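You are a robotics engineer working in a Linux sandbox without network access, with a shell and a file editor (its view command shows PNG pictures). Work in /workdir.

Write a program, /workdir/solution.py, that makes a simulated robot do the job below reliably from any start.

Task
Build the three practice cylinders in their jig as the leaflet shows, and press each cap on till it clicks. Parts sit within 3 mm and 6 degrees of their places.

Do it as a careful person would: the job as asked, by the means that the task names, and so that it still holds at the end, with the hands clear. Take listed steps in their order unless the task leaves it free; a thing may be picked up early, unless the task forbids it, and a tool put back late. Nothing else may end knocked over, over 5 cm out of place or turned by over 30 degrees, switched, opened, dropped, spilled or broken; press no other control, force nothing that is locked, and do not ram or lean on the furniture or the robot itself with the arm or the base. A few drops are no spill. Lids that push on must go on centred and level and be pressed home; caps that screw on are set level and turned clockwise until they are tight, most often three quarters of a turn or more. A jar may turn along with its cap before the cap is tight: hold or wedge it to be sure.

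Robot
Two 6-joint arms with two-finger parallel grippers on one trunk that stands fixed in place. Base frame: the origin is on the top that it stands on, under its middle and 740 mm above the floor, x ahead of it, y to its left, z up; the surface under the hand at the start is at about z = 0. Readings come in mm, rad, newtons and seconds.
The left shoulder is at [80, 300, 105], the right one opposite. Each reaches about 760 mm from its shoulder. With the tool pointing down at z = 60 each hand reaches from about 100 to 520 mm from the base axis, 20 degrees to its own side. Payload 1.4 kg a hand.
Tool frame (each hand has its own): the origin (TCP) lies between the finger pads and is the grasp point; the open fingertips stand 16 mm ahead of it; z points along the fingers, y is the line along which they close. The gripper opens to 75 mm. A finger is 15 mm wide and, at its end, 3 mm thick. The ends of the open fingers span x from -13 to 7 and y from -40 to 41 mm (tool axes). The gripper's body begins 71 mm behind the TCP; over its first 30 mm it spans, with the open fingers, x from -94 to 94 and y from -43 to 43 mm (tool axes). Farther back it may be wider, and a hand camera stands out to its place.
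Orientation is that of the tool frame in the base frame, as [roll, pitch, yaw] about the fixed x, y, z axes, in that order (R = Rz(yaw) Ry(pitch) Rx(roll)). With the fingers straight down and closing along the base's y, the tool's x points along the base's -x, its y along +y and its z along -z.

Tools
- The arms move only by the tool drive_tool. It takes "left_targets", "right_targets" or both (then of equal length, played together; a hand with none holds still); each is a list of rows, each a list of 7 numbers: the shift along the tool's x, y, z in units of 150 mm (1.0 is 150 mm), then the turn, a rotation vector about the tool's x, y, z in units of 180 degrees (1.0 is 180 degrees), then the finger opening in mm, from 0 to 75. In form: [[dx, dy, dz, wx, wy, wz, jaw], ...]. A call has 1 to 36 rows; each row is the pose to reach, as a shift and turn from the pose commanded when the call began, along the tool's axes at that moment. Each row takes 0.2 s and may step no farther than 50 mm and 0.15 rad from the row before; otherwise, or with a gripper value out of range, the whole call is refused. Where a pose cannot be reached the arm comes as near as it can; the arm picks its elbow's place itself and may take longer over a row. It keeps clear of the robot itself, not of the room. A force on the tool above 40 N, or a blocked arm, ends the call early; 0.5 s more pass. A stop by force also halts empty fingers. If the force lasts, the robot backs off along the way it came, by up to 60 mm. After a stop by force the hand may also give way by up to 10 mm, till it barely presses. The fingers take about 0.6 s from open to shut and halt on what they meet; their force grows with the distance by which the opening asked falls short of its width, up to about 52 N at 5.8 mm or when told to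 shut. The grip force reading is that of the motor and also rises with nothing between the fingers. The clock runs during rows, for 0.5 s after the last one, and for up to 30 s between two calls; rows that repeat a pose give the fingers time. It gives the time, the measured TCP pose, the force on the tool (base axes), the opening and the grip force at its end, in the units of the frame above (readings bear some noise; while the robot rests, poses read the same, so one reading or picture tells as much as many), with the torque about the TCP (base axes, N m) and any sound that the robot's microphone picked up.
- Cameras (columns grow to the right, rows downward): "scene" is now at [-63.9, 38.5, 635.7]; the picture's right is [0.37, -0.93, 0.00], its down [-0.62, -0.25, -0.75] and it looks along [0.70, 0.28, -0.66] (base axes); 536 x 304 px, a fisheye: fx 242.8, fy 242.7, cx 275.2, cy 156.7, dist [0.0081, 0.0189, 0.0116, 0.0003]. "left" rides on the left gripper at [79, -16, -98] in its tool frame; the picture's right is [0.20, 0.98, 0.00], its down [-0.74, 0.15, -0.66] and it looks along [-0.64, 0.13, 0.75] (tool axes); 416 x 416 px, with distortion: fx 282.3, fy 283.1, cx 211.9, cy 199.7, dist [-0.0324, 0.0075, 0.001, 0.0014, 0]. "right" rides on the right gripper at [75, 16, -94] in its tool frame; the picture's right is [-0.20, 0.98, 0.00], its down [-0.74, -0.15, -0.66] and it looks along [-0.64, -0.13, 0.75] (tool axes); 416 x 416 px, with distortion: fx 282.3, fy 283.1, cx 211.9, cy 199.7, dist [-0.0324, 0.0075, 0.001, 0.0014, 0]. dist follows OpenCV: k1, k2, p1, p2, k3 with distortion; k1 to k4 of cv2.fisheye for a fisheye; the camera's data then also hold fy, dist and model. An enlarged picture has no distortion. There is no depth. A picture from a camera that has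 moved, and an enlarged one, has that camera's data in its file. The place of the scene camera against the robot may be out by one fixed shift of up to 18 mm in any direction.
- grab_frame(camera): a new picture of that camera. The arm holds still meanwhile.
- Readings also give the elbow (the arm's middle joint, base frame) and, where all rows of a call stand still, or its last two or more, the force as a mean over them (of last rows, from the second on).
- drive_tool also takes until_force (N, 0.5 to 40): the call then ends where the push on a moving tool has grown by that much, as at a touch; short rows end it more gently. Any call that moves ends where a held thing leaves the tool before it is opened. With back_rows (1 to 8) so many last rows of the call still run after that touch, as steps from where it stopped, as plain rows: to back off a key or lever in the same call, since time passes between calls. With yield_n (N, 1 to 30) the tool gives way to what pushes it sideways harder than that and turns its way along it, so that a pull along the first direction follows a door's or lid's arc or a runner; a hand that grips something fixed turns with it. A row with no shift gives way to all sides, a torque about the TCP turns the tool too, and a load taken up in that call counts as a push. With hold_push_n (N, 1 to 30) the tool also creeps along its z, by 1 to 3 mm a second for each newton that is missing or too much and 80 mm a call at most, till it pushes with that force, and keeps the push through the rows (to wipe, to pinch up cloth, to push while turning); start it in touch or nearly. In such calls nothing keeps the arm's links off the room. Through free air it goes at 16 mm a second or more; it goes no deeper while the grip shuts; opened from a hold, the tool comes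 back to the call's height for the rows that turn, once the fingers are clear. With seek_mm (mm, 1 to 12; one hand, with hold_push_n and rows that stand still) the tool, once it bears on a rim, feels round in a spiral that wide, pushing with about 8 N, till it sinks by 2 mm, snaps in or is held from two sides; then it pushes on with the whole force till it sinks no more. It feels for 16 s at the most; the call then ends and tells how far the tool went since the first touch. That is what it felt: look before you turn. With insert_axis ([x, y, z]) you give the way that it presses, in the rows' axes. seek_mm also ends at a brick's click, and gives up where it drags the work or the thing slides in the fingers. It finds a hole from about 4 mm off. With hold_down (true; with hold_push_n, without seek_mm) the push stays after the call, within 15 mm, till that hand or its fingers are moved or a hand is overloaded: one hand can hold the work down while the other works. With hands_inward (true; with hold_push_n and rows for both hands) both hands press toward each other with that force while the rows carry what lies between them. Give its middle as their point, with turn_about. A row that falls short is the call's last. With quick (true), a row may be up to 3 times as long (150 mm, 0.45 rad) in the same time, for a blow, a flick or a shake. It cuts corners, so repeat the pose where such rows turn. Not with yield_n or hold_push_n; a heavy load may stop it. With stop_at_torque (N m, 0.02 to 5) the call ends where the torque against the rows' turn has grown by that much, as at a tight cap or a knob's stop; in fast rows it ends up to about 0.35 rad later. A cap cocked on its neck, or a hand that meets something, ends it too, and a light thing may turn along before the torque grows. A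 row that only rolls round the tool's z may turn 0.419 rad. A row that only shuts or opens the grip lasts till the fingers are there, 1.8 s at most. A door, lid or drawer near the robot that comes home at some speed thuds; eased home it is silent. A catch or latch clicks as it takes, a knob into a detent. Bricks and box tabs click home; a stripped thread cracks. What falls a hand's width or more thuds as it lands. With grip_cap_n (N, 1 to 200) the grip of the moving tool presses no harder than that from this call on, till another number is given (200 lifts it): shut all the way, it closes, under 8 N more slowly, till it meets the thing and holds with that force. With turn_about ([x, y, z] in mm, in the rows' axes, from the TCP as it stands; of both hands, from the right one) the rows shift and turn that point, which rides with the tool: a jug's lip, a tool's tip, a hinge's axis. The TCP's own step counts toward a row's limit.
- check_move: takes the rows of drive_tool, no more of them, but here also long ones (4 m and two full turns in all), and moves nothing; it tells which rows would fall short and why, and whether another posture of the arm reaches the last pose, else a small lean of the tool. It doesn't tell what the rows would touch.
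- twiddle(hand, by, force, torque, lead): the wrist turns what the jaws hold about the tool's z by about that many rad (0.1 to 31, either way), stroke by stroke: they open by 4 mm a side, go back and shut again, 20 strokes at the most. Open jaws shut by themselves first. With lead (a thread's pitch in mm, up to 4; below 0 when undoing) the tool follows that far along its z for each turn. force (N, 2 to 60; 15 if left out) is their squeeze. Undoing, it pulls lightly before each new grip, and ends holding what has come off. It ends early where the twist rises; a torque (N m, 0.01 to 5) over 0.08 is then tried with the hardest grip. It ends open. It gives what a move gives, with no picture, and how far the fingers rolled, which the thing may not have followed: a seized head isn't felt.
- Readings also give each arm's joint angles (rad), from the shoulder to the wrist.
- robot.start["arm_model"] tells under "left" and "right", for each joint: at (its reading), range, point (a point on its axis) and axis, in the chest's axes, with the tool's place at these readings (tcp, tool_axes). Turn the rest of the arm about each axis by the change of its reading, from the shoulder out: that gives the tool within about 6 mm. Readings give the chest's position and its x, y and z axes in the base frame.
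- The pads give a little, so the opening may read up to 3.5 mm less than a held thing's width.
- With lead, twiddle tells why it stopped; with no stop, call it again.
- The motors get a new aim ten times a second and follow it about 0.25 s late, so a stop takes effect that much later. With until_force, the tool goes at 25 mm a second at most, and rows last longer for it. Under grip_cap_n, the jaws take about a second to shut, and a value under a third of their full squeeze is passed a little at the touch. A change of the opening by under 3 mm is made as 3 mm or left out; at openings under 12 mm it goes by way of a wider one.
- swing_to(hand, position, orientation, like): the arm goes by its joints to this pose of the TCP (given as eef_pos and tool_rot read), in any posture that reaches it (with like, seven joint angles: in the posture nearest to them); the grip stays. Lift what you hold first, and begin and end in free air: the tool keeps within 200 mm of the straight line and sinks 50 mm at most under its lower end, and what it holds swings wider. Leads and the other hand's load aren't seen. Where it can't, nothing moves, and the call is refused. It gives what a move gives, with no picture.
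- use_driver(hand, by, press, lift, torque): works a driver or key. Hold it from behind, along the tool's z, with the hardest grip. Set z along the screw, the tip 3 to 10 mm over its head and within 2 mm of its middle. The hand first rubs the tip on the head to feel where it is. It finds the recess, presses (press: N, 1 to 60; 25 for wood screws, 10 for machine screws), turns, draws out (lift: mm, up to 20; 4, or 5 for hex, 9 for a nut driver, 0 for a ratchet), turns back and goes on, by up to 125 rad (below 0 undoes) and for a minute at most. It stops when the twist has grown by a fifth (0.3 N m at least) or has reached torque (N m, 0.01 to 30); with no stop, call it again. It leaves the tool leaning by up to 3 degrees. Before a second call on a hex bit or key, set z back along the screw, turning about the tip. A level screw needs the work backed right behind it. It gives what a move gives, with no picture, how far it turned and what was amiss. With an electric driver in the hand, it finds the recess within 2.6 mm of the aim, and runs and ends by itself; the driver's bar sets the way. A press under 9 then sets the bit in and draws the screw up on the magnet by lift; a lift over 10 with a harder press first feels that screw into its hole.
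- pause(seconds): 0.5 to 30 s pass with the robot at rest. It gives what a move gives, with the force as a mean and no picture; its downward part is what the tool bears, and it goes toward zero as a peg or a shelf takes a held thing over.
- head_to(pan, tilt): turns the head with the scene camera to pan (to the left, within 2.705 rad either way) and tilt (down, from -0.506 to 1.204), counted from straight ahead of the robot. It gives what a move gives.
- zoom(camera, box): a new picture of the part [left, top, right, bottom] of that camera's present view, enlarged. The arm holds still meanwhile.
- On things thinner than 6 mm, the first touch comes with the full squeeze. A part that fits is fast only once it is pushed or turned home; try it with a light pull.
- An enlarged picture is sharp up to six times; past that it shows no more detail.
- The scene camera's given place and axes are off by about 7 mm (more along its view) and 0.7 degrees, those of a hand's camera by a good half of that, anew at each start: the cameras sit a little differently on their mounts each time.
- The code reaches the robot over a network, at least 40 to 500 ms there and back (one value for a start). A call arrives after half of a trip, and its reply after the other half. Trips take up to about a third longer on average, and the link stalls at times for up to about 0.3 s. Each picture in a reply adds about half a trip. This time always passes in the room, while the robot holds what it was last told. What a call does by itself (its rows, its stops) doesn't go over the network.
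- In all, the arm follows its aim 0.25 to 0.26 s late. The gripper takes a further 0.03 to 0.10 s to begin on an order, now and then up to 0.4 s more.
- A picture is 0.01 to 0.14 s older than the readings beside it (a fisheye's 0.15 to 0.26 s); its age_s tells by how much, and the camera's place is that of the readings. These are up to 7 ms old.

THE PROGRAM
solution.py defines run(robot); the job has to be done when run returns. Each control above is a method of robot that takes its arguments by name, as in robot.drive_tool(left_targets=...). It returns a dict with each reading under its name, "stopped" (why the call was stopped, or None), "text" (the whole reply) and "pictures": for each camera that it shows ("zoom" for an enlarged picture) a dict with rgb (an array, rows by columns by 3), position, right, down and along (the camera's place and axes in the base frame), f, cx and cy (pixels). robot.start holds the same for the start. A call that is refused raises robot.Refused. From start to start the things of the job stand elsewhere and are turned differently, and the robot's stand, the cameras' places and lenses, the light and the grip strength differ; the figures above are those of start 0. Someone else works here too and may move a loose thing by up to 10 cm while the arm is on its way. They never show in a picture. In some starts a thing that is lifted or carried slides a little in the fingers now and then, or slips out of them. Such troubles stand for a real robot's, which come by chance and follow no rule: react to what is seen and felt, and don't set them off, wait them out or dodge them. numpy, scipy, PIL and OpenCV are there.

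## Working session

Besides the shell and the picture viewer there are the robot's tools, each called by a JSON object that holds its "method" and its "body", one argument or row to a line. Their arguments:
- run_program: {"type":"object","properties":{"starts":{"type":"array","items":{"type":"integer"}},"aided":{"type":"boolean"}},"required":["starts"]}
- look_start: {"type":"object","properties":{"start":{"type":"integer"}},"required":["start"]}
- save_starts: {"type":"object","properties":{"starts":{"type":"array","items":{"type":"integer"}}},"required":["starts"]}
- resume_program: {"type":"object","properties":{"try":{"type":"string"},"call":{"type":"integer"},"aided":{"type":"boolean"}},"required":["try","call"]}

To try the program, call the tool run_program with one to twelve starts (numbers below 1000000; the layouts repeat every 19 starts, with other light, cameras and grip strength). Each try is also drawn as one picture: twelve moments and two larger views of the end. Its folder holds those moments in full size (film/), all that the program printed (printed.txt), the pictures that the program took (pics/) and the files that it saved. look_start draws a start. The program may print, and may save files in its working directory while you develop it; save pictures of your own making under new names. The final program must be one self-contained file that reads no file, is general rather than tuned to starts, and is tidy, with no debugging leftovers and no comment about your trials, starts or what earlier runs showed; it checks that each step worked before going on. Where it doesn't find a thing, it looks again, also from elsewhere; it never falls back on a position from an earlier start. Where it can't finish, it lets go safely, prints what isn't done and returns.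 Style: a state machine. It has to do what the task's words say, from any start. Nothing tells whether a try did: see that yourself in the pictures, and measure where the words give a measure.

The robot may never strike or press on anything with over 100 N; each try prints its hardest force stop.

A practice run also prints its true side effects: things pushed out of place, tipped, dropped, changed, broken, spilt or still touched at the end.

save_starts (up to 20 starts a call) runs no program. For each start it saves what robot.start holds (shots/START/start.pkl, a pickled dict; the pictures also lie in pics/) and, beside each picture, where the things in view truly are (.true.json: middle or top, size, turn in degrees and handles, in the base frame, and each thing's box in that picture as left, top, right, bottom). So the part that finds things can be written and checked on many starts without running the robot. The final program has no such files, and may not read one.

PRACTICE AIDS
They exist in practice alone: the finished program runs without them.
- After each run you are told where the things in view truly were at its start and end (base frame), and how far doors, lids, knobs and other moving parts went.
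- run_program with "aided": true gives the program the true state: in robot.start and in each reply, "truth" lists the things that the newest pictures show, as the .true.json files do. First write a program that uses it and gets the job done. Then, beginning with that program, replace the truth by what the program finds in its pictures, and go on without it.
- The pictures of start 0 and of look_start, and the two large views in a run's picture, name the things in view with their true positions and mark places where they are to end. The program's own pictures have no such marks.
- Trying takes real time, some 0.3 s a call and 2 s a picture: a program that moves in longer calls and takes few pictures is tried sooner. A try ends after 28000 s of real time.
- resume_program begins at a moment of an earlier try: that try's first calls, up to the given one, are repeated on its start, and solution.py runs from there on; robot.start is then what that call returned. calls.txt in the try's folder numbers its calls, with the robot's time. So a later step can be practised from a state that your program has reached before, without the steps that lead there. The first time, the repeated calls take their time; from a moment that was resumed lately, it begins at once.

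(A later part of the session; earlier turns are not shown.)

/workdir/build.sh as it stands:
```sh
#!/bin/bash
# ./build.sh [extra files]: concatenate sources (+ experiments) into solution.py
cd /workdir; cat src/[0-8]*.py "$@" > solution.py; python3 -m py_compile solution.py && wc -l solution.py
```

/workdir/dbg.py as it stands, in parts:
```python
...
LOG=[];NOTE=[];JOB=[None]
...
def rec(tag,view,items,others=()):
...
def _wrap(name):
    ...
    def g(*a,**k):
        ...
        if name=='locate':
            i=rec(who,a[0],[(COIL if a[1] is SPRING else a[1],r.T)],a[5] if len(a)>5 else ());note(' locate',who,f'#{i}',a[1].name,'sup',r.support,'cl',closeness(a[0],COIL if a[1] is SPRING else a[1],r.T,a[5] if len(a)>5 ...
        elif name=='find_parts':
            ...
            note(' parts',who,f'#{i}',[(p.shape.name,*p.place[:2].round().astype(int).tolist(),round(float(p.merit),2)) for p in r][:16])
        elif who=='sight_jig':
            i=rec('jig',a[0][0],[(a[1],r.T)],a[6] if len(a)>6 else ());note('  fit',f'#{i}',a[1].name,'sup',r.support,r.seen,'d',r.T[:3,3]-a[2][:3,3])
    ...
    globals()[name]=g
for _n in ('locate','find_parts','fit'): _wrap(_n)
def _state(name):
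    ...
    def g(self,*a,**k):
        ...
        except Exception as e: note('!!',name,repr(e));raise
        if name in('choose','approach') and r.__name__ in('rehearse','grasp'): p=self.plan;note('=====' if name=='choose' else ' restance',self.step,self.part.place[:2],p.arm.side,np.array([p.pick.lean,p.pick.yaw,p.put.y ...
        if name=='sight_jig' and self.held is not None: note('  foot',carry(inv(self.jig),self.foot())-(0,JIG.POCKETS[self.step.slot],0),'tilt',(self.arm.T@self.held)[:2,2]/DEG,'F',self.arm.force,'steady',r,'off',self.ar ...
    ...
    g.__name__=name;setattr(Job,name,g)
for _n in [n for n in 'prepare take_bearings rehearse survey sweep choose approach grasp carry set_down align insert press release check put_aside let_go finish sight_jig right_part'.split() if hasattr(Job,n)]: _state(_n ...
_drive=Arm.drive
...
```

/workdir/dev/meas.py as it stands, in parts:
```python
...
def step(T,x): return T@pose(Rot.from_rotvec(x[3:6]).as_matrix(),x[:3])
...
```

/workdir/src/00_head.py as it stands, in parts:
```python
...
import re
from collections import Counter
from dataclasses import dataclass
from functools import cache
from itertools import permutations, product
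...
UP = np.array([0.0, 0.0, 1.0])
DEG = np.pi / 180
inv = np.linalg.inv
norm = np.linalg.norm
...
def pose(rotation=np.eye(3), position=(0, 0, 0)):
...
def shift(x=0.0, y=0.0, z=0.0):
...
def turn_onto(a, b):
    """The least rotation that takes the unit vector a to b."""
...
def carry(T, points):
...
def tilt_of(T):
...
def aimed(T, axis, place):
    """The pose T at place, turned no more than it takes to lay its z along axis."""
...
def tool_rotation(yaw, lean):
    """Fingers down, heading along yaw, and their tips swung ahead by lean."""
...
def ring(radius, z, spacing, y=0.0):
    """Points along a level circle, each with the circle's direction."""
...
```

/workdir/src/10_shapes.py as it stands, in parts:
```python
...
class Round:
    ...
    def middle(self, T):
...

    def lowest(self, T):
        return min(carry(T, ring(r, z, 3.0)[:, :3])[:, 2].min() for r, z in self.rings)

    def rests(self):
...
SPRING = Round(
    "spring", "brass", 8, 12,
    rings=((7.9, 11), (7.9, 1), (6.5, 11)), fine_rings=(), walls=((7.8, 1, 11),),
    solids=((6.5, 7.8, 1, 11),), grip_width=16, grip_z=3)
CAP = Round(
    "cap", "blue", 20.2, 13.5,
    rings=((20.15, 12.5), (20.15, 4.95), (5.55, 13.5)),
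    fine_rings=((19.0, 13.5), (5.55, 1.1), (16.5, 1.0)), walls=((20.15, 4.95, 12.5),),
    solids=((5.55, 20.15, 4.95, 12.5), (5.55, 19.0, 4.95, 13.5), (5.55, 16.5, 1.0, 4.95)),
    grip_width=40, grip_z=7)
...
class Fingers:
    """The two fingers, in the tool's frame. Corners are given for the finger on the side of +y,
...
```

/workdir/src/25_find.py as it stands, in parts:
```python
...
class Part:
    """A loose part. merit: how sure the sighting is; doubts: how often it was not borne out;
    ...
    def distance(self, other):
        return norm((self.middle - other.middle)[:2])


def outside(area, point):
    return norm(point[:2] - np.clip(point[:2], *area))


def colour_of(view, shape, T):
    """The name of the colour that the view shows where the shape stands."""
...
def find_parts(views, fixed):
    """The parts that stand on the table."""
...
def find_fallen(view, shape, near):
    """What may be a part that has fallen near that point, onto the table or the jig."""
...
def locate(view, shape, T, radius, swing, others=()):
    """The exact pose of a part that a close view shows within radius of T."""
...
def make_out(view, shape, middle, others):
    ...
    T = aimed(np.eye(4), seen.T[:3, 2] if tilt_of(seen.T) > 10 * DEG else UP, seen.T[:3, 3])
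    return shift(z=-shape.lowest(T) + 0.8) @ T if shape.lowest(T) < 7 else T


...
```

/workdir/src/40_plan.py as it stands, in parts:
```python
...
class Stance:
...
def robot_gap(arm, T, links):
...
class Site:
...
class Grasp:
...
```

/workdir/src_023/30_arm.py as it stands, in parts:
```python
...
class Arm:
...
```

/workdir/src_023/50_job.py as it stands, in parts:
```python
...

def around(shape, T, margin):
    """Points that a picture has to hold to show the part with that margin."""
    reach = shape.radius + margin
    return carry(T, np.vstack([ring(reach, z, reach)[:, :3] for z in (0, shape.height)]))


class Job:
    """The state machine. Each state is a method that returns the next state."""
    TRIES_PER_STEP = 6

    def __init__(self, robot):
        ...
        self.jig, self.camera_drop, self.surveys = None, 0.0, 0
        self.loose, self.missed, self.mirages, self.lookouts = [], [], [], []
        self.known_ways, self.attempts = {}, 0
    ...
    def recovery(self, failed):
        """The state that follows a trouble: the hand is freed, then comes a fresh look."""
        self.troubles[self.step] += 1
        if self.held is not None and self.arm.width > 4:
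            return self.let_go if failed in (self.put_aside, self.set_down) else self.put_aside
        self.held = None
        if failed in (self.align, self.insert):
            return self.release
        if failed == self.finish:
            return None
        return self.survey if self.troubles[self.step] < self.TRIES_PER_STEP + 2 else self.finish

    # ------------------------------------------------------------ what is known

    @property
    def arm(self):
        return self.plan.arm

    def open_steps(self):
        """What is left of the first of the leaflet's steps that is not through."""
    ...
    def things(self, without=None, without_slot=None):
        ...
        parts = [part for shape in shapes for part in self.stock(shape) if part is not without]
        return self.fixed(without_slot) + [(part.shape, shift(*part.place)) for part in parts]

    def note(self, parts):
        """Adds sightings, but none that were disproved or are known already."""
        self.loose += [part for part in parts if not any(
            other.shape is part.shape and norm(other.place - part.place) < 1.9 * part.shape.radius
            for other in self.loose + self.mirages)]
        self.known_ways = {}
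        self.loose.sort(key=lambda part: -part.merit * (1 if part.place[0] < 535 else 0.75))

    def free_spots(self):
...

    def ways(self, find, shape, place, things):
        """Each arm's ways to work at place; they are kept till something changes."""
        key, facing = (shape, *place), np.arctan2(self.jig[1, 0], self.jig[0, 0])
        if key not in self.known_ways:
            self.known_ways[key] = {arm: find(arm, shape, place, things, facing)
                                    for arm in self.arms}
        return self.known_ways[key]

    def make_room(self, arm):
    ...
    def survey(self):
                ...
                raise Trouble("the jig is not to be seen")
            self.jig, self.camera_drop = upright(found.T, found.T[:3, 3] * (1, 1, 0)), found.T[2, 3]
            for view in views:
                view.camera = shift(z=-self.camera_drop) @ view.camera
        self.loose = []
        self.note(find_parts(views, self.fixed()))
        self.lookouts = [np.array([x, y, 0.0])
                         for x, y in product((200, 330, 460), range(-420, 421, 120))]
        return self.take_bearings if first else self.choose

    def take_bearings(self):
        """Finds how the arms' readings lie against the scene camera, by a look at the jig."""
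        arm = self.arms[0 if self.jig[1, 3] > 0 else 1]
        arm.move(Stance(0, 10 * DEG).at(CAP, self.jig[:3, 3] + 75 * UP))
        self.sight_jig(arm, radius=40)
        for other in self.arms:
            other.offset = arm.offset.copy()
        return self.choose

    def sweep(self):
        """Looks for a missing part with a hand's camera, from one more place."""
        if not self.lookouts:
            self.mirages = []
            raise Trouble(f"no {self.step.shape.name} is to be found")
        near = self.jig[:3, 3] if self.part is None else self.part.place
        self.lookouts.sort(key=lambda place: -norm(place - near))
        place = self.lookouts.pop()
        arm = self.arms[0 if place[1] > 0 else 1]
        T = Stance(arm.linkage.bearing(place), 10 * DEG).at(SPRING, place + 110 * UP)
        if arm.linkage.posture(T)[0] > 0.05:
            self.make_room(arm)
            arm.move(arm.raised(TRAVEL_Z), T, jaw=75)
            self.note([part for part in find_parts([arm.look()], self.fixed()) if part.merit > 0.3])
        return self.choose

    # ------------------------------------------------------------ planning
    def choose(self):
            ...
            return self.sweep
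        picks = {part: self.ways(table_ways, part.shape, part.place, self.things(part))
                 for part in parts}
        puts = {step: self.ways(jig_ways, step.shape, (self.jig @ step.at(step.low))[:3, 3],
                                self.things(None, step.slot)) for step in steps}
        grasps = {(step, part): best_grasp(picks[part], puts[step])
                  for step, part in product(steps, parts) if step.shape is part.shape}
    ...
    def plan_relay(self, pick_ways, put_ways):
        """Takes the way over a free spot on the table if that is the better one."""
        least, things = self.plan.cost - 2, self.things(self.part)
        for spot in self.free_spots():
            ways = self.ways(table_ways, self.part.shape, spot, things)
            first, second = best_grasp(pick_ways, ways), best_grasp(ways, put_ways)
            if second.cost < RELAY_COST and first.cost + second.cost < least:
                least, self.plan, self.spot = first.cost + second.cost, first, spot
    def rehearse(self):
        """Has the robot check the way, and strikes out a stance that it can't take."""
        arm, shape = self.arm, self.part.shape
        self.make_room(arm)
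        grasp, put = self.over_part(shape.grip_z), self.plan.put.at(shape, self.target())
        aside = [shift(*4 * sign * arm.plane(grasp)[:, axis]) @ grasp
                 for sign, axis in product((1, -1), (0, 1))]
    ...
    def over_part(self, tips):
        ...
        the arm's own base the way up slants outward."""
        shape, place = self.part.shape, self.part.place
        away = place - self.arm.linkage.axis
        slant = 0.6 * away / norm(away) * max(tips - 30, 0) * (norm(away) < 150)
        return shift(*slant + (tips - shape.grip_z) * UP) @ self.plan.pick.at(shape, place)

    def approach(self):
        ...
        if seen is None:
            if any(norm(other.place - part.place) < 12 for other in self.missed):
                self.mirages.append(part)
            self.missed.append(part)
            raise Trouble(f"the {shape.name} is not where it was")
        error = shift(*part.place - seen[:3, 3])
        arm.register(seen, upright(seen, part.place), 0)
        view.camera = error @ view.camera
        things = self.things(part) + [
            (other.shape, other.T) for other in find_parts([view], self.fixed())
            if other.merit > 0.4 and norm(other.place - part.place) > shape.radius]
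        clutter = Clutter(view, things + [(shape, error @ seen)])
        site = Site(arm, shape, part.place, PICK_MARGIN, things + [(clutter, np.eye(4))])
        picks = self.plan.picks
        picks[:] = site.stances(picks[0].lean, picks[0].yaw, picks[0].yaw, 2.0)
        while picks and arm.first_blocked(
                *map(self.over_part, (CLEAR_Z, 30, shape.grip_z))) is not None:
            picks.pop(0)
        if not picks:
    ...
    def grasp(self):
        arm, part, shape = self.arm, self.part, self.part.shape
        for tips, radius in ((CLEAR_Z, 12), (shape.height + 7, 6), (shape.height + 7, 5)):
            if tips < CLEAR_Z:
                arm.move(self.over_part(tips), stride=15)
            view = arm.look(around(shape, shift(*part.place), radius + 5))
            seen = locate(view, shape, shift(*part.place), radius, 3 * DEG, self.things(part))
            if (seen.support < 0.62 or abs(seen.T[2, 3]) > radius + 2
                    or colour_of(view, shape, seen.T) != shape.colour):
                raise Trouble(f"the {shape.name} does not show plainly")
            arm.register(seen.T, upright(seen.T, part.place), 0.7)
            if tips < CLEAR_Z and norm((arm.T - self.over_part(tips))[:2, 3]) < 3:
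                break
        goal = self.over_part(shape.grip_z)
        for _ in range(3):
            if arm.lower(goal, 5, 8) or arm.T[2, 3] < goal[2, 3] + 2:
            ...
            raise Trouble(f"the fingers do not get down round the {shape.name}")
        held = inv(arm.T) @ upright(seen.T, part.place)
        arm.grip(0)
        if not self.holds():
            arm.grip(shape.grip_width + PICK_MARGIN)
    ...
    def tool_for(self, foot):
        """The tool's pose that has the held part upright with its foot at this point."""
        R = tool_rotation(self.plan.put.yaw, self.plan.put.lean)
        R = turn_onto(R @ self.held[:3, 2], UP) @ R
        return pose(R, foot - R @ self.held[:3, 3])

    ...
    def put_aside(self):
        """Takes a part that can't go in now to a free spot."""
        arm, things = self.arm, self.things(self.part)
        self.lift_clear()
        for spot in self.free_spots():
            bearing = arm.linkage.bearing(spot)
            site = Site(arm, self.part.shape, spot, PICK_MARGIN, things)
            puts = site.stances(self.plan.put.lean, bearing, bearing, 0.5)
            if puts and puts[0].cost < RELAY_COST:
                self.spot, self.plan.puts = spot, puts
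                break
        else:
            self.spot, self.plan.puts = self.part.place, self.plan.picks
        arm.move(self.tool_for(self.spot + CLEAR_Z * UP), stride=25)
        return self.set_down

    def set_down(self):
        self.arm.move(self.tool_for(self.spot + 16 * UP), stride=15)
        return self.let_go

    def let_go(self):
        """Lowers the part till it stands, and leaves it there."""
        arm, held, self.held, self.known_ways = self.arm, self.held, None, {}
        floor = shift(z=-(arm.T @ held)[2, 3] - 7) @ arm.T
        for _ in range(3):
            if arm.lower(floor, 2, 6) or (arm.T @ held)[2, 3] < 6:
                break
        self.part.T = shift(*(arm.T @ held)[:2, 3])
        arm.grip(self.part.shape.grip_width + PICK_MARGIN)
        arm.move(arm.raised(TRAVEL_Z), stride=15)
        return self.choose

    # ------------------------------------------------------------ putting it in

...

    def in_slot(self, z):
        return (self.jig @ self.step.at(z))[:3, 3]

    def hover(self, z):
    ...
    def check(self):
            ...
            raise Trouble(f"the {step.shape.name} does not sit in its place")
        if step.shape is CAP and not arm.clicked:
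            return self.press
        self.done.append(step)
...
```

```bash
cd /workdir; python3 - <<'E'
import re
def sub(path, pairs):
    s=open(path).read()
    for a,b in pairs:
        assert s.count(a)==1,(path,s.count(a),a)
        s=s.replace(a,b)
    open(path,'w').write(s)

sub('src/10_shapes.py',[('''    def lowest(self, T):
        return min(carry(T, ring(r, z, 3.0)[:, :3])[:, 2].min() for r, z in self.rings)
''','''    def span(self, T):
        """The heights of its lowest and its highest point in the pose T."""
        heights = [T[2, 3] + z * T[2, 2] + side * outer * np.sin(tilt_of(T))
                   for _, outer, *ends in self.solids for z, side in product(ends, (-1, 1))]
        return min(heights), max(heights)
''')])
sub('src/25_find.py',[('''    return shift(z=-shape.lowest(T) + 0.8) @ T if shape.lowest(T) < 7 else T
''','''    lowest = shape.span(T)[0]
    return shift(z=-lowest) @ T if lowest < 7 else T
''')])

sub('src/50_job.py',[
('''def around(shape, T, margin):
    """Points that a picture has to hold to show the part with that margin."""
    reach = shape.radius + margin
    return carry(T, np.vstack([ring(reach, z, reach)[:, :3] for z in (0, shape.height)]))
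''','''def around(shape, T, margin):
    """Points that a picture has to hold to show the part with that margin."""
    reach = shape.radius + margin
    return carry(T, np.vstack([ring(reach, z, reach)[:, :3] for z in (0, shape.height)]))


def standing(shape, place):
    return Part(shape, shift(*place))
'''),
('TRIES_PER_STEP = 6','TRIES_PER_STEP = 10'),
('self.loose, self.missed, self.mirages, self.lookouts = [], [], [], []','self.loose, self.missed, self.lookouts = [], [], []'),
('''        self.troubles[self.step] += 1
        if self.held is not None and self.arm.width > 4:
            return self.let_go if failed in (self.put_aside, self.set_down) else self.put_aside
        self.held = None
        if failed in (self.align, self.insert):
            return self.release
        if failed == self.finish:
            return None
        return self.survey if self.troubles[self.step] < self.TRIES_PER_STEP + 2 else self.finish
''','''        self.troubles[self.step] += 1
        if self.held is not None:
            if self.arm.width > 4:
                return self.let_go if failed in (self.put_aside, self.set_down) else self.put_aside
            self.part.T, self.held = shift(*self.foot()[:2]), None
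            if failed in (self.align, self.insert):
                return self.release
        if failed == self.finish:
            return None
        if self.troubles[self.step] >= self.TRIES_PER_STEP + 2:
            return self.finish
        if self.part in self.loose and self.part.handled and failed != self.survey:
            return self.seek
        if failed in (self.approach, self.grasp):
            self.missed.append(self.part)
        return self.survey
'''),
('[(part.shape, shift(*part.place)) for part in parts]','[(part.shape, part.T) for part in parts]'),
('''        """Adds sightings, but none that were disproved or are known already."""
        self.loose += [part for part in parts if not any(
            other.shape is part.shape and norm(other.place - part.place) < 1.9 * part.shape.radius
            for other in self.loose + self.mirages)]
        self.known_ways = {}
        self.loose.sort(key=lambda part: -part.merit * (1 if part.place[0] < 535 else 0.75))
''','''        """Adds the sightings that are new, unless they have come to nothing twice."""
        for part in parts:
            part.doubts = sum(part.is_near(other, 15) for other in self.missed)
            if part.doubts < 2 and not any(part.is_near(other, 1.9 * part.shape.radius)
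                                           for other in self.loose):
                self.loose.append(part)
        self.known_ways = {}
        self.loose.sort(key=lambda part: -part.handled - part.merit / (1 + part.doubts)
                        * (1 if part.place[0] < 535 else 0.75))

    def forget(self, part):
        self.loose, self.known_ways = [other for other in self.loose if other is not part], {}
'''),
('''    def ways(self, find, shape, place, things):
        """Each arm's ways to work at place; they are kept till something changes."""
        key, facing = (shape, *place), np.arctan2(self.jig[1, 0], self.jig[0, 0])
        if key not in self.known_ways:
            self.known_ways[key] = {arm: find(arm, shape, place, things, facing)
                                    for arm in self.arms}
        return self.known_ways[key]
''','''    def ways(self, find, part, things):
        """Each arm's ways to work on the part; they are kept till something changes."""
        key, facing = (part.shape, *part.place), np.arctan2(self.jig[1, 0], self.jig[0, 0])
        if key not in self.known_ways:
            self.known_ways[key] = {arm: find(arm, part, things, facing) for arm in self.arms}
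        return self.known_ways[key]
'''),
('''            self.jig, self.camera_drop = upright(found.T, found.T[:3, 3] * (1, 1, 0)), found.T[2, 3]
''','''            self.jig = aimed(found.T, UP, found.T[:3, 3] * (1, 1, 0))
            self.camera_drop = found.T[2, 3]
'''),
('''        self.loose = []
        self.note(find_parts(views, self.fixed()))
        self.lookouts = [np.array([x, y, 0.0])
                         for x, y in product((200, 330, 460), range(-420, 421, 120))]
''','''        self.loose = [part for part in self.loose if part.handled]
        self.note(find_parts(views, self.fixed()))
        self.lookouts = [np.array([x, y, 0.0])
                         for x, y in product((180, 340, 500), range(-420, 421, 140))]
'''),
('arm.move(Stance(0, 10 * DEG).at(CAP, self.jig[:3, 3] + 75 * UP))','arm.move(Stance(0, 10 * DEG).at(standing(CAP, self.jig[:3, 3] + 75 * UP)))'),
('''    def sweep(self):
        """Looks for a missing part with a hand's camera, from one more place."""
        if not self.lookouts:
            self.mirages = []
            raise Trouble(f"no {self.step.shape.name} is to be found")
        near = self.jig[:3, 3] if self.part is None else self.part.place
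        self.lookouts.sort(key=lambda place: -norm(place - near))
        place = self.lookouts.pop()
        arm = self.arms[0 if place[1] > 0 else 1]
        T = Stance(arm.linkage.bearing(place), 10 * DEG).at(SPRING, place + 110 * UP)
        if arm.linkage.posture(T)[0] > 0.05:
            self.make_room(arm)
            arm.move(arm.raised(TRAVEL_Z), T, jaw=75)
            self.note([part for part in find_parts([arm.look()], self.fixed()) if part.merit > 0.3])
        return self.choose
''','''    def look_down(self, place):
        """Brings a hand's camera over this place on the table; gives its arm, if one gets there."""
        arms = sorted(self.arms, key=lambda arm: norm(place - arm.linkage.axis))
        for arm, lean in product(arms, np.array([10, 25, -5, 40, -20]) * DEG):
            R = tool_rotation(arm.linkage.bearing(place), lean)
            T = pose(R, place - R @ (arm.mount[:3, 3] + (-94, 0, 232)))
            room, links = arm.linkage.posture(T)
            if room > 0.08 and robot_gap(arm, T, links) > 20:
                self.make_room(arm)
                arm.move(arm.raised(TRAVEL_Z), T, jaw=75)
                return arm
        return None

    def sweep(self):
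        """Looks for a missing part with a hand's camera, from one more place."""
        if not self.lookouts:
            self.missed = []
            raise Trouble(f"no {self.step.shape.name} is to be found")
        near = self.jig[:3, 3] if self.part is None else self.part.place
        self.lookouts.sort(key=lambda place: -norm(place - near))
        arm = self.look_down(self.lookouts.pop())
        if arm:
            self.note([part for part in find_parts([arm.look()], self.fixed()) if part.merit > 0.3])
        return self.choose

    def seek(self):
        """Looks from close by for a part that has slipped from the fingers or has fallen over."""
        part, shape, others = self.part, self.part.shape, self.things(self.part)

        def guesses(arm):
            yield part
            yield from find_fallen(arm.look(), shape, part.middle)[:5]

        self.forget(part)
        for aside in ((0, 0), (-100, 0), (100, 0), (0, 120), (0, -120)):
            arm = self.look_down(np.r_[part.middle[:2] + aside, 0])
            if arm and not any(aside) and norm((part.T - self.jig)[:2, 3]) < 130:
                with suppress(Trouble):
                    self.sight_jig(arm, radius=25)
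            for guess in guesses(arm) if arm else ():
                view = arm.look(around(shape, guess.T, 22))
                T = make_out(view, shape, guess.middle, others)
                if T is not None and not any(Part(shape, T).is_near(Part(*other), shape.radius)
                                             for other in others):
                    part.T = T
                    self.note([part])
                    return self.choose
        raise Trouble(f"the {shape.name} is lost")
'''),
('''        picks = {part: self.ways(table_ways, part.shape, part.place, self.things(part))
                 for part in parts}
        puts = {step: self.ways(jig_ways, step.shape, (self.jig @ step.at(step.low))[:3, 3],
                                self.things(None, step.slot)) for step in steps}
''','''        picks = {part: self.ways(table_ways, part, self.things(part)) for part in parts}
        puts = {step: self.ways(jig_ways, standing(step.shape, (self.jig @ step.at(step.low))[:3, 3]),
                                self.things(None, step.slot)) for step in steps}
'''),
('''        """Takes the way over a free spot on the table if that is the better one."""
        least, things = self.plan.cost - 2, self.things(self.part)
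        for spot in self.free_spots():
            ways = self.ways(table_ways, self.part.shape, spot, things)
            first, second = best_grasp(pick_ways, ways), best_grasp(ways, put_ways)
''','''        """Takes the way over a free spot on the table if that is the better one. A toppled part
        is set up there, as far as the wrist can turn it."""
        least, things = self.plan.cost - 2, self.things(self.part)
        for spot in self.free_spots():
            ways = self.ways(table_ways, standing(self.part.shape, spot), things)
            first = best_grasp(pick_ways, ways, np.pi if self.part.toppled else 0)
            second = best_grasp(ways, put_ways)
'''),
('''        arm, shape = self.arm, self.part.shape
        self.make_room(arm)
        grasp, put = self.over_part(shape.grip_z), self.plan.put.at(shape, self.target())
''','''        arm = self.arm
        self.make_room(arm)
        grasp, put = self.over_part(0), self.plan.put.at(standing(self.part.shape, self.target()))
'''),
('''        shape, place = self.part.shape, self.part.place
        away = place - self.arm.linkage.axis
        slant = 0.6 * away / norm(away) * max(tips - 30, 0) * (norm(away) < 150)
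        return shift(*slant + (tips - shape.grip_z) * UP) @ self.plan.pick.at(shape, place)
''','''        T, away = self.plan.pick.at(self.part), (self.part.place - self.arm.linkage.axis) * (1, 1, 0)
        slant = 0.6 * away / norm(away) * max(tips - 30, 0) * (norm(away) < 150)
        return shift(*slant + max(tips - carry(T, Fingers.TIP)[:, 2].min(), 0) * UP) @ T

    def sight_part(self, seen, trust):
        """Takes the arm's bearings from the part; gives the pose that it is then seen in."""
        part = self.part
        if tilt_of(part.T) > 5 * DEG:
            part.T = aimed(part.T, seen[:3, 2], part.place)
        known = aimed(seen, part.T[:3, 2], part.place)
        self.arm.register(seen, known, trust)
        return known
'''),
('''            if any(norm(other.place - part.place) < 12 for other in self.missed):
                self.mirages.append(part)
            self.missed.append(part)
            raise Trouble(f"the {shape.name} is not where it was")
        error = shift(*part.place - seen[:3, 3])
        arm.register(seen, upright(seen, part.place), 0)
''','''            raise Trouble(f"the {shape.name} is not where it was")
        error = shift(*part.place - seen[:3, 3])
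        self.sight_part(seen, 0)
'''),
('if other.merit > 0.4 and norm(other.place - part.place) > shape.radius]','if other.merit > 0.4 and other.distance(part) > shape.radius + 15 * part.toppled]'),
('site = Site(arm, shape, part.place, PICK_MARGIN, things + [(clutter, np.eye(4))])','site = Site(arm, part, PICK_MARGIN, things + [(clutter, np.eye(4))])'),
('''        while picks and arm.first_blocked(
                *map(self.over_part, (CLEAR_Z, 30, shape.grip_z))) is not None:
''','''        while picks and arm.first_blocked(*map(self.over_part, (CLEAR_Z, 30, 0))) is not None:
'''),
('''        for tips, radius in ((CLEAR_Z, 12), (shape.height + 7, 6), (shape.height + 7, 5)):
            if tips < CLEAR_Z:
                arm.move(self.over_part(tips), stride=15)
            view = arm.look(around(shape, shift(*part.place), radius + 5))
            seen = locate(view, shape, shift(*part.place), radius, 3 * DEG, self.things(part))
            if (seen.support < 0.62 or abs(seen.T[2, 3]) > radius + 2
                    or colour_of(view, shape, seen.T) != shape.colour):
                raise Trouble(f"the {shape.name} does not show plainly")
            arm.register(seen.T, upright(seen.T, part.place), 0.7)
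            if tips < CLEAR_Z and norm((arm.T - self.over_part(tips))[:2, 3]) < 3:
                break
        goal = self.over_part(shape.grip_z)
''','''        close = shape.span(part.T)[1] + 7
        for look, radius in enumerate((12, 6, 5)):
            if look:
                arm.move(self.over_part(close), stride=15)
            view = arm.look(around(shape, part.T, radius + 5))
            seen = locate(view, shape, part.T, radius, 3 * DEG, self.things(part))
            if (seen.support < 0.62 or abs((seen.T - part.T)[2, 3]) > radius + 2
                    or colour_of(view, shape, seen.T) != shape.colour):
                raise Trouble(f"the {shape.name} does not show plainly")
            known = self.sight_part(seen.T, 0.7)
            if look and norm((arm.T - self.over_part(close))[:2, 3]) < 3:
                break
        goal = self.over_part(0)
'''),
('''        held = inv(arm.T) @ upright(seen.T, part.place)
        arm.grip(0)
''','''        held, part.handled = inv(arm.T) @ known, True
        arm.grip(0)
'''),
('''        """The tool's pose that has the held part upright with its foot at this point."""
        R = tool_rotation(self.plan.put.yaw, self.plan.put.lean)
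        R = turn_onto(R @ self.held[:3, 2], UP) @ R
''','''        """The tool's pose that has the held part's foot at this point: upright, if that can be."""
        R = tool_rotation(self.plan.put.yaw, self.plan.put.lean)
        if not self.plan.slant:
            R = turn_onto(R @ self.held[:3, 2], UP) @ R
'''),
('''        arm, things = self.arm, self.things(self.part)
        self.lift_clear()
        for spot in self.free_spots():
            bearing = arm.linkage.bearing(spot)
            site = Site(arm, self.part.shape, spot, PICK_MARGIN, things)
            puts = site.stances(self.plan.put.lean, bearing, bearing, 0.5)
            if puts and puts[0].cost < RELAY_COST:
                self.spot, self.plan.puts = spot, puts
                break
        else:
            self.spot, self.plan.puts = self.part.place, self.plan.picks
        arm.move(self.tool_for(self.spot + CLEAR_Z * UP), stride=25)
        return self.set_down

    def set_down(self):
        self.arm.move(self.tool_for(self.spot + 16 * UP), stride=15)
        return self.let_go

    def let_go(self):
        """Lowers the part till it stands, and leaves it there."""
        arm, held, self.held, self.known_ways = self.arm, self.held, None, {}
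        floor = shift(z=-(arm.T @ held)[2, 3] - 7) @ arm.T
        for _ in range(3):
            if arm.lower(floor, 2, 6) or (arm.T @ held)[2, 3] < 6:
                break
        self.part.T = shift(*(arm.T @ held)[:2, 3])
        arm.grip(self.part.shape.grip_width + PICK_MARGIN)
        arm.move(arm.raised(TRAVEL_Z), stride=15)
        return self.choose
''','''        arm, things = self.arm, self.things(self.part)
        self.lift_clear()
        for spot in self.free_spots():
            bearing = arm.linkage.bearing(spot)
            site = Site(arm, standing(self.part.shape, spot), PICK_MARGIN, things)
            puts = site.stances(self.plan.put.lean, bearing, bearing, 0.5)
            if puts and puts[0].cost < RELAY_COST:
                self.spot, self.plan.puts = spot, puts
                arm.move(self.tool_for(spot + CLEAR_Z * UP), stride=25)
                return self.set_down
        raise Trouble("there is no free spot")

    def over_table(self, T, z):
        """The tool's pose T, shifted till the held part's lowest point is at this height."""
        return shift(z=z - self.part.shape.span(T @ self.held)[0]) @ T

    def set_down(self):
        self.arm.move(self.over_table(self.tool_for(self.spot), 16), stride=15)
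        return self.let_go

    def let_go(self):
        """Lowers the part till it stands, and leaves it there."""
        arm, floor = self.arm, self.over_table(self.arm.T, -7)
        self.part.T, self.held, self.known_ways = shift(*self.foot()[:2]), None, {}
        for _ in range(3):
            if arm.lower(floor, 2, 6) or arm.T[2, 3] < floor[2, 3] + 13:
                break
        arm.grip(self.part.shape.grip_width + PICK_MARGIN)
        arm.move(arm.raised(TRAVEL_Z), stride=15)
        return self.seek if self.plan.slant else self.choose
'''),
('''        arm = self.arm
        arm.grip(self.step.shape.grip_width + PUT_MARGIN)
        self.held, self.known_ways, self.attempts = None, {}, 0
        self.loose.remove(self.part)
''','''        arm = self.arm
        self.part.T, self.held, self.attempts = shift(*self.in_slot(self.step.seat)), None, 0
        arm.grip(self.step.shape.grip_width + PUT_MARGIN)
'''),
('''        if step.shape is CAP and not arm.clicked:
''','''        self.forget(self.part)
        if step.shape is CAP and not arm.clicked:
'''),
])
sub('src/25_find.py',[('''        return norm((self.middle - other.middle)[:2])
''','''        return norm((self.middle - other.middle)[:2])

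    def is_near(self, other, reach):
        """Whether the other is of the same kind and within reach of this one."""
        return other.shape is self.shape and self.distance(other) < reach
''')])
sub('src/00_head.py',[('from collections import Counter\n','from collections import Counter\nfrom contextlib import suppress\n')])
E
sed -i "s/finish sight_jig right_part/finish sight_jig seek/" dbg.py; grep -n "upright(\|lowest(" src/*.py; awk 'length>100{print FILENAME":"FNR}' src/*.py
```

```text
src/50_job.py:265
src/50_job.py:318
```

```bash
cd /workdir; python3 - <<'E'
def sub(path, pairs):
    s=open(path).read()
    for a,b in pairs:
        assert s.count(a)==1,(path,s.count(a),a)
        s=s.replace(a,b)
    open(path,'w').write(s)
sub('src/50_job.py',[
('''        puts = {step: self.ways(jig_ways, standing(step.shape, (self.jig @ step.at(step.low))[:3, 3]),
''','''        puts = {step: self.ways(jig_ways, Part(step.shape, shift(*self.in_slot(step.low, step))),
'''),
('''        T, away = self.plan.pick.at(self.part), (self.part.place - self.arm.linkage.axis) * (1, 1, 0)
''','''        T = self.plan.pick.at(self.part)
        away = (self.part.place - self.arm.linkage.axis) * (1, 1, 0)
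'''),
('''    def in_slot(self, z):
        return (self.jig @ self.step.at(z))[:3, 3]
''','''    def in_slot(self, z, step=None):
        return (self.jig @ (step or self.step).at(z))[:3, 3]
'''),
('Part(step.shape, shift(*self.in_slot(step.low, step)))','standing(step.shape, self.in_slot(step.low, step))'),
])
s=open('dbg.py').read()
s=s.replace("""        elif who=='sight_jig':""","""        elif name=='find_fallen':
            i=rec('fallen',a[0],[(p.shape,p.T) for p in r[:5]]);note(' fallen',f'#{i}',[(*p.middle.round().astype(int).tolist(),round(float(p.merit),2)) for p in r][:5])
        elif name=='make_out':
            note(' make_out',f'#{a[0].idx}','at',a[2],None if r is None else (a[1].middle(r),r[:3,2]*10))
            if r is not None: LOG[a[0].idx][6]=[(a[1].name,r)]
        elif who=='sight_jig':""").replace("('locate','find_parts','fit')","('locate','find_parts','fit','find_fallen','make_out')")
s=s.replace(""");note(' locate',who,""",""");who!='<listcomp>' and who!='make_out' and note(' locate',who,""")
s=s.replace("np.array([p.pick.lean,p.pick.yaw,p.put.yaw])/DEG","np.array([p.pick.lean,p.pick.yaw,p.put.lean,p.put.yaw])/DEG")
open('dbg.py','w').write(s)
E
./build.sh dbg.py dbg_drop.py
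```

```text
1831 solution.py
```

{"method": "run_program", "body": {
  "starts": [1,5,9,13],
  "aided": true
}}

```text
start 1: the program ran to its end; ended at 886 s after 601 calls; force stops 0; side effects: none; picture: runs/026_start1/film.png
truly, at the start (base frame, mm): cylinder housing middle [324.0, 235.0, 13.0], turned 109.0 degrees; small piston middle [286.0, 181.0, 19.0], turned 173.0 degrees; cylinder housing middle [404.0, 159.0, 13.0], turned -86.0 degrees; large piston middle [427.0, 96.0, 19.0], turned 112.0 degrees; cylinder housing middle [255.0, 108.0, 13.0], turned 20.0 degrees; large piston middle [151.0, 245.0, 19.0], turned -79.0 degrees; piston spring middle [316.0, -321.0, 6.0], turned 153.0 degrees; cylinder cap middle [265.0, -201.0, 7.0], turned 88.0 degrees; cylinder cap middle [262.0, -59.0, 7.0], turned -50.0 degrees; cylinder cap middle [433.0, -202.0, 7.0], turned -129.0 degrees; blanking block middle [370.0, -436.0, 14.0], turned -90.0 degrees; seal plate middle [280.0, -434.0, 12.0], turned -90.0 degrees; solenoid valve middle [370.0, -494.0, 26.0], turned -90.0 degrees; valve coil middle [450.0, -500.0, 14.0], turned -90.0 degrees; valve coil middle [450.0, -560.0, 14.0], turned -90.0 degrees; seal plate middle [280.0, -546.0, 12.0], turned -90.0 degrees
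truly, at the end (base frame, mm): cylinder housing middle [333.0, 30.0, 19.0], turned 126.0 degrees; cylinder housing middle [333.0, -40.0, 19.0], turned -64.0 degrees; large piston middle [333.0, -110.0, 28.0], turned 128.0 degrees; cylinder housing middle [333.0, -110.0, 19.0], turned -50.0 degrees; cylinder cap middle [333.0, -40.0, 34.0], turned 59.0 degrees; cylinder cap middle [333.0, -110.0, 34.0], turned -49.0 degrees; cylinder cap middle [333.0, 30.0, 34.0], turned -144.0 degrees; seal plate middle [280.0, -434.0, 12.0], turned -90.0 degrees; blanking block middle [370.0, -436.0, 14.0], turned -90.0 degrees; seal plate middle [280.0, -490.0, 12.0], turned -90.0 degrees; solenoid valve middle [370.0, -494.0, 26.0], turned -90.0 degrees; seal plate middle [280.0, -546.0, 12.0], turned -90.0 degrees; solenoid valve middle [370.0, -552.0, 26.0], turned -90.0 degrees; valve coil middle [450.0, -500.0, 14.0], turned -90.0 degrees; seal plate middle [280.0, -602.0, 12.0], turned -90.0 degrees; solenoid valve middle [370.0, -610.0, 26.0], turned -90.0 degrees
Trouble in 'carry': forced drop
Done: black housing of the black cylinder
Trouble in 'carry': forced drop
Done: red housing of the red cylinder
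Trouble in 'carry': forced drop
Done: silver housing of the silver cylinder
Trouble in 'carry': forced drop
Done: small piston of the black cylinder
Trouble in 'carry': forced drop
Done: large piston of the silver cylinder
Trouble in 'carry': forced drop
Done: large piston of the red cylinder
Trouble in 'carry': forced drop
Trouble in 'carry': forced drop
Done: spring of the black cylinder
Trouble in 'approach': the spring is not where it was
Trouble in 'carry': forced drop
Done: spring of the red cylinder
Done: spring of the silver cylinder
Trouble in 'carry': forced drop
Trouble in 'carry': forced drop
Done: cap of the black cylinder
Trouble in 'carry': forced drop
Done: cap of the red cylinder
Done: cap of the silver cylinder
cpu 288

start 5: the program ran to its end; ended at 1003 s after 611 calls; force stops 0; side effects: none; picture: runs/026_start5/film.png
truly, at the start (base frame, mm): cylinder housing middle [403.0, -36.0, 13.0], turned 117.0 degrees; small piston middle [402.0, 251.0, 19.0], turned 92.0 degrees; cylinder housing middle [252.0, 120.0, 13.0], turned -21.0 degrees; large piston middle [156.0, 211.0, 19.0], turned 126.0 degrees; cylinder housing middle [417.0, 130.0, 13.0], turned -90.0 degrees; large piston middle [172.0, 31.0, 19.0], turned 155.0 degrees; cylinder cap middle [289.0, -289.0, 7.0], turned -26.0 degrees; cylinder cap middle [483.0, -94.0, 7.0], turned -83.0 degrees; cylinder cap middle [94.0, -123.0, 7.0], turned -97.0 degrees; blanking block middle [370.0, -436.0, 14.0], turned -90.0 degrees; seal plate middle [280.0, -434.0, 12.0], turned -90.0 degrees; solenoid valve middle [370.0, -494.0, 26.0], turned -90.0 degrees; valve coil middle [450.0, -500.0, 14.0], turned -90.0 degrees; seal plate middle [280.0, -602.0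, 12.0], turned -90.0 degrees; cylinder leaflet middle [644.0, -35.0, 133.0], turned -85.0 degrees
truly, at the end (base frame, mm): cylinder housing middle [333.0, 30.0, 19.0], turned 85.0 degrees; small piston middle [478.0, 36.0, 8.0], turned -54.0 degrees; cylinder housing middle [333.0, -40.0, 19.0], turned 28.0 degrees; cylinder housing middle [332.0, -110.0, 19.0], turned -58.0 degrees; large piston middle [332.0, -110.0, 28.0], turned 170.0 degrees; cylinder cap middle [333.0, -40.0, 34.0], turned -21.0 degrees; cylinder cap middle [483.0, -94.0, 7.0], turned -83.0 degrees; cylinder cap middle [332.0, -110.0, 34.0], turned -158.0 degrees; seal plate middle [280.0, -434.0, 12.0], turned -90.0 degrees; blanking block middle [370.0, -436.0, 14.0], turned -90.0 degrees; seal plate middle [280.0, -490.0, 12.0], turned -90.0 degrees; solenoid valve middle [370.0, -494.0, 26.0], turned -90.0 degrees; seal plate middle [280.0, -546.0, 12.0], turned -90.0 degrees; solenoid valve middle [370.0, -552.0, 26.0], turned -90.0 degrees; valve coil middle [450.0, -500.0, 14.0], turned -90.0 degrees; seal plate middle [280.0, -602.0, 12.0], turned -90.0 degrees
Trouble in 'carry': forced drop
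Done: red housing of the red cylinder
Trouble in 'carry': forced drop
Done: black housing of the black cylinder
Trouble in 'carry': forced drop
Done: silver housing of the silver cylinder
Trouble in 'carry': forced drop
Trouble in 'carry': forced drop
Trouble in 'carry': forced drop
Trouble in 'carry': the small piston has shifted in the fingers
Trouble in 'seek': the left arm fell short
Trouble in 'survey': the left arm fell short
Trouble in 'survey': the left arm fell short
Trouble in 'survey': the left arm fell short
Trouble in 'grasp': the small piston does not show plainly
Trouble in 'approach': the small piston is not where it was
Trouble in 'approach': the small piston is not where it was
Trouble in 'approach': the small piston is not where it was
Done: large piston of the red cylinder
Trouble in 'approach': the large piston is not where it was
Trouble in 'approach': the large piston is not where it was
Done: large piston of the silver cylinder
Trouble in 'carry': forced drop
Done: spring of the red cylinder
Trouble in 'carry': forced drop
Done: spring of the silver cylinder
Trouble in 'carry': forced drop
Done: cap of the red cylinder
Trouble in 'carry': forced drop
Done: cap of the silver cylinder
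Not done: small piston of the black cylinder
Not done: spring of the black cylinder
Not done: cap of the black cylinder
cpu 400

start 9: the program ran to its end; ended at 1266 s after 647 calls; force stops 0; side effects: none; picture: runs/026_start9/film.png
truly, at the start (base frame, mm): cylinder housing middle [381.0, 190.0, 13.0], turned -94.0 degrees; small piston middle [383.0, 19.0, 19.0], turned -123.0 degrees; cylinder housing middle [277.0, 263.0, 13.0], turned -58.0 degrees; large piston middle [431.0, 280.0, 19.0], turned -75.0 degrees; cylinder housing middle [389.0, 124.0, 13.0], turned -40.0 degrees; large piston middle [445.0, 409.0, 19.0], turned 3.0 degrees; cylinder cap middle [183.0, -138.0, 7.0], turned -41.0 degrees; cylinder cap middle [179.0, 24.0, 7.0], turned 91.0 degrees; cylinder cap middle [359.0, -66.0, 7.0], turned 67.0 degrees; valve coil middle [400.0, -350.0, 14.0], turned -90.0 degrees; blanking block middle [320.0, -286.0, 14.0], turned -90.0 degrees; solenoid valve middle [320.0, -344.0, 26.0], turned -90.0 degrees; valve coil middle [400.0, -410.0, 14.0], turned -90.0 degrees; solenoid valve middle [320.0, -402.0, 26.0], turned -90.0 degrees; seal plate middle [230.0, -284.0, 12.0], turned -90.0 degrees; valve coil middle [400.0, -470.0, 14.0], turned -90.0 degrees
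truly, at the end (base frame, mm): cylinder housing middle [283.0, 179.0, 19.0], turned -96.0 degrees; small piston middle [459.0, 215.0, 8.0], turned -119.0 degrees; cylinder housing middle [283.0, 110.0, 19.0], turned -72.0 degrees; large piston middle [283.0, 40.0, 28.0], turned -75.0 degrees; cylinder housing middle [283.0, 40.0, 19.0], turned -10.0 degrees; large piston middle [283.0, 110.0, 28.0], turned -72.0 degrees; cylinder cap middle [283.0, 40.0, 34.0], turned -86.0 degrees; cylinder cap middle [283.0, 110.0, 34.0], turned 151.0 degrees; cylinder cap middle [359.0, -67.0, 7.0], turned 62.0 degrees; solenoid valve middle [320.0, -402.0, 26.0], turned -90.0 degrees; solenoid valve middle [320.0, -344.0, 26.0], turned -90.0 degrees; seal plate middle [230.0, -396.0, 12.0], turned -90.0 degrees; seal plate middle [230.0, -340.0, 12.0], turned -90.0 degrees; seal plate middle [230.0, -452.0, 12.0], turned -90.0 degrees; solenoid valve middle [320.0, -460.0, 26.0], turned -90.0 degrees; blanking block middle [320.0, -286.0, 14.0], turned -90.0 degrees
Trouble in 'carry': forced drop
Done: black housing of the black cylinder
Trouble in 'carry': forced drop
Done: silver housing of the silver cylinder
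Trouble in 'carry': forced drop
Done: red housing of the red cylinder
Trouble in 'carry': forced drop
Trouble in 'carry': forced drop
Done: large piston of the silver cylinder
Trouble in 'carry': forced drop
Trouble in 'grasp': the fingers missed the small piston
Trouble in 'carry': the left arm stopped: stopped in row 5 (left hand): the held thing left the tool; the commanded pose is now the measured one
Trouble in 'grasp': the fingers do not get down round the small piston
Trouble in 'grasp': the fingers missed the small piston
Trouble in 'approach': the small piston is not where it was
Trouble in 'grasp': the small piston does not show plainly
Trouble in 'grasp': the small piston does not show plainly
Trouble in 'grasp': the small piston does not show plainly
Trouble in 'seek': the left arm fell short
Done: large piston of the red cylinder
Trouble in 'carry': forced drop
Trouble in 'carry': forced drop
Done: spring of the red cylinder
Done: spring of the silver cylinder
Trouble in 'carry': forced drop
Done: cap of the red cylinder
Trouble in 'carry': forced drop
Done: cap of the silver cylinder
Not done: small piston of the black cylinder
Not done: spring of the black cylinder
Not done: cap of the black cylinder
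cpu 586

start 13: the program ran to its end; ended at 965 s after 445 calls; force stops 1, the hardest at 40 N; side effects: none; picture: runs/026_start13/film.png
truly, at the start (base frame, mm): cylinder housing middle [442.0, 139.0, 13.0], turned -23.0 degrees; small piston middle [259.0, -26.0, 19.0], turned -16.0 degrees; cylinder housing middle [343.0, 196.0, 13.0], turned -66.0 degrees; large piston middle [405.0, -114.0, 19.0], turned 150.0 degrees; cylinder housing middle [454.0, -265.0, 13.0], turned -179.0 degrees; large piston middle [263.0, -203.0, 19.0], turned 102.0 degrees; piston spring middle [478.0, -319.0, 6.0], turned -146.0 degrees; cylinder cap middle [166.0, -24.0, 7.0], turned 12.0 degrees; cylinder cap middle [178.0, -354.0, 7.0], turned 104.0 degrees; cylinder cap middle [336.0, -338.0, 7.0], turned -79.0 degrees; blanking block middle [370.0, -486.0, 14.0], turned -90.0 degrees; valve coil middle [450.0, -550.0, 14.0], turned -90.0 degrees; seal plate middle [280.0, -596.0, 12.0], turned -90.0 degrees; cylinder leaflet middle [647.0, 15.0, 133.0], turned -90.0 degrees; solenoid valve middle [370.0, -660.0, 26.0], turned -90.0 degrees; seal plate middle [280.0, -652.0, 12.0], turned -90.0 degrees
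truly, at the end (base frame, mm): cylinder housing middle [333.0, -20.0, 19.0], turned -10.0 degrees; small piston middle [280.0, -25.0, 15.0], turned -56.0 degrees; cylinder housing middle [333.0, -90.0, 19.0], turned -66.0 degrees; large piston middle [417.0, -177.0, 9.0], turned -70.0 degrees; cylinder housing middle [333.0, -160.0, 19.0], turned -179.0 degrees; large piston middle [297.0, -201.0, 9.0], turned 90.0 degrees; cylinder cap middle [166.0, -24.0, 7.0], turned 12.0 degrees; cylinder cap middle [178.0, -354.0, 7.0], turned 104.0 degrees; cylinder cap middle [336.0, -338.0, 7.0], turned -79.0 degrees; seal plate middle [280.0, -484.0, 12.0], turned -90.0 degrees; blanking block middle [370.0, -486.0, 14.0], turned -90.0 degrees; seal plate middle [280.0, -540.0, 12.0], turned -90.0 degrees; solenoid valve middle [370.0, -544.0, 26.0], turned -90.0 degrees; seal plate middle [280.0, -596.0, 12.0], turned -90.0 degrees; solenoid valve middle [370.0, -602.0, 26.0], turned -90.0 degrees; valve coil middle [450.0, -550.0, 14.0], turned -90.0 degrees
Trouble in 'carry': forced drop
Done: black housing of the black cylinder
Trouble in 'carry': forced drop
Done: silver housing of the silver cylinder
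Trouble in 'carry': forced drop
Done: red housing of the red cylinder
Trouble in 'carry': forced drop
Trouble in 'carry': forced drop
Trouble in 'carry': forced drop
Trouble in 'choose': no way to take the small piston
Trouble in 'seek': the small piston is lost
Trouble in 'approach': the small piston is not where it was
Trouble in 'approach': the small piston is not where it was
Trouble in 'grasp': the small piston does not show plainly
Trouble in 'grasp': the small piston does not show plainly
Trouble in 'approach': the small piston is not where it was
Trouble in 'choose': no way to take the small piston
Trouble in 'approach': the left arm stopped: stopped in row 4 (left hand): the force on the tool passed its limit at 40 N (the readings are from after the stop); the commanded pose is now the measured one
Trouble in 'choose': no way to take the large piston
Trouble in 'choose': no way to take the large piston
Trouble in 'choose': no way to take the large piston
Trouble in 'choose': no way to take the large piston
Trouble in 'choose': no way to take the large piston
Trouble in 'choose': no way to take the large piston
Trouble in 'choose': no way to take the large piston
Trouble in 'choose': no way to take the large piston
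Trouble in 'choose': no way to take the large piston
Trouble in 'choose': no way to take the large piston
Trouble in 'choose': no way to take the large piston
Trouble in 'choose': no way to take the large piston
Trouble in 'choose': no way to take the large piston
Trouble in 'choose': no way to take the large piston
Trouble in 'choose': no way to take the large piston
Trouble in 'choose': no way to take the large piston
Trouble in 'choose': no way to take the large piston
Trouble in 'choose': no way to take the large piston
Not done: small piston of the black cylinder
Not done: large piston of the red cylinder
Not done: large piston of the silver cylinder
Not done: spring of the black cylinder
Not done: spring of the red cylinder
Not done: spring of the silver cylinder
Not done: cap of the black cylinder
Not done: cap of the red cylinder
Not done: cap of the silver cylinder
cpu 588
```

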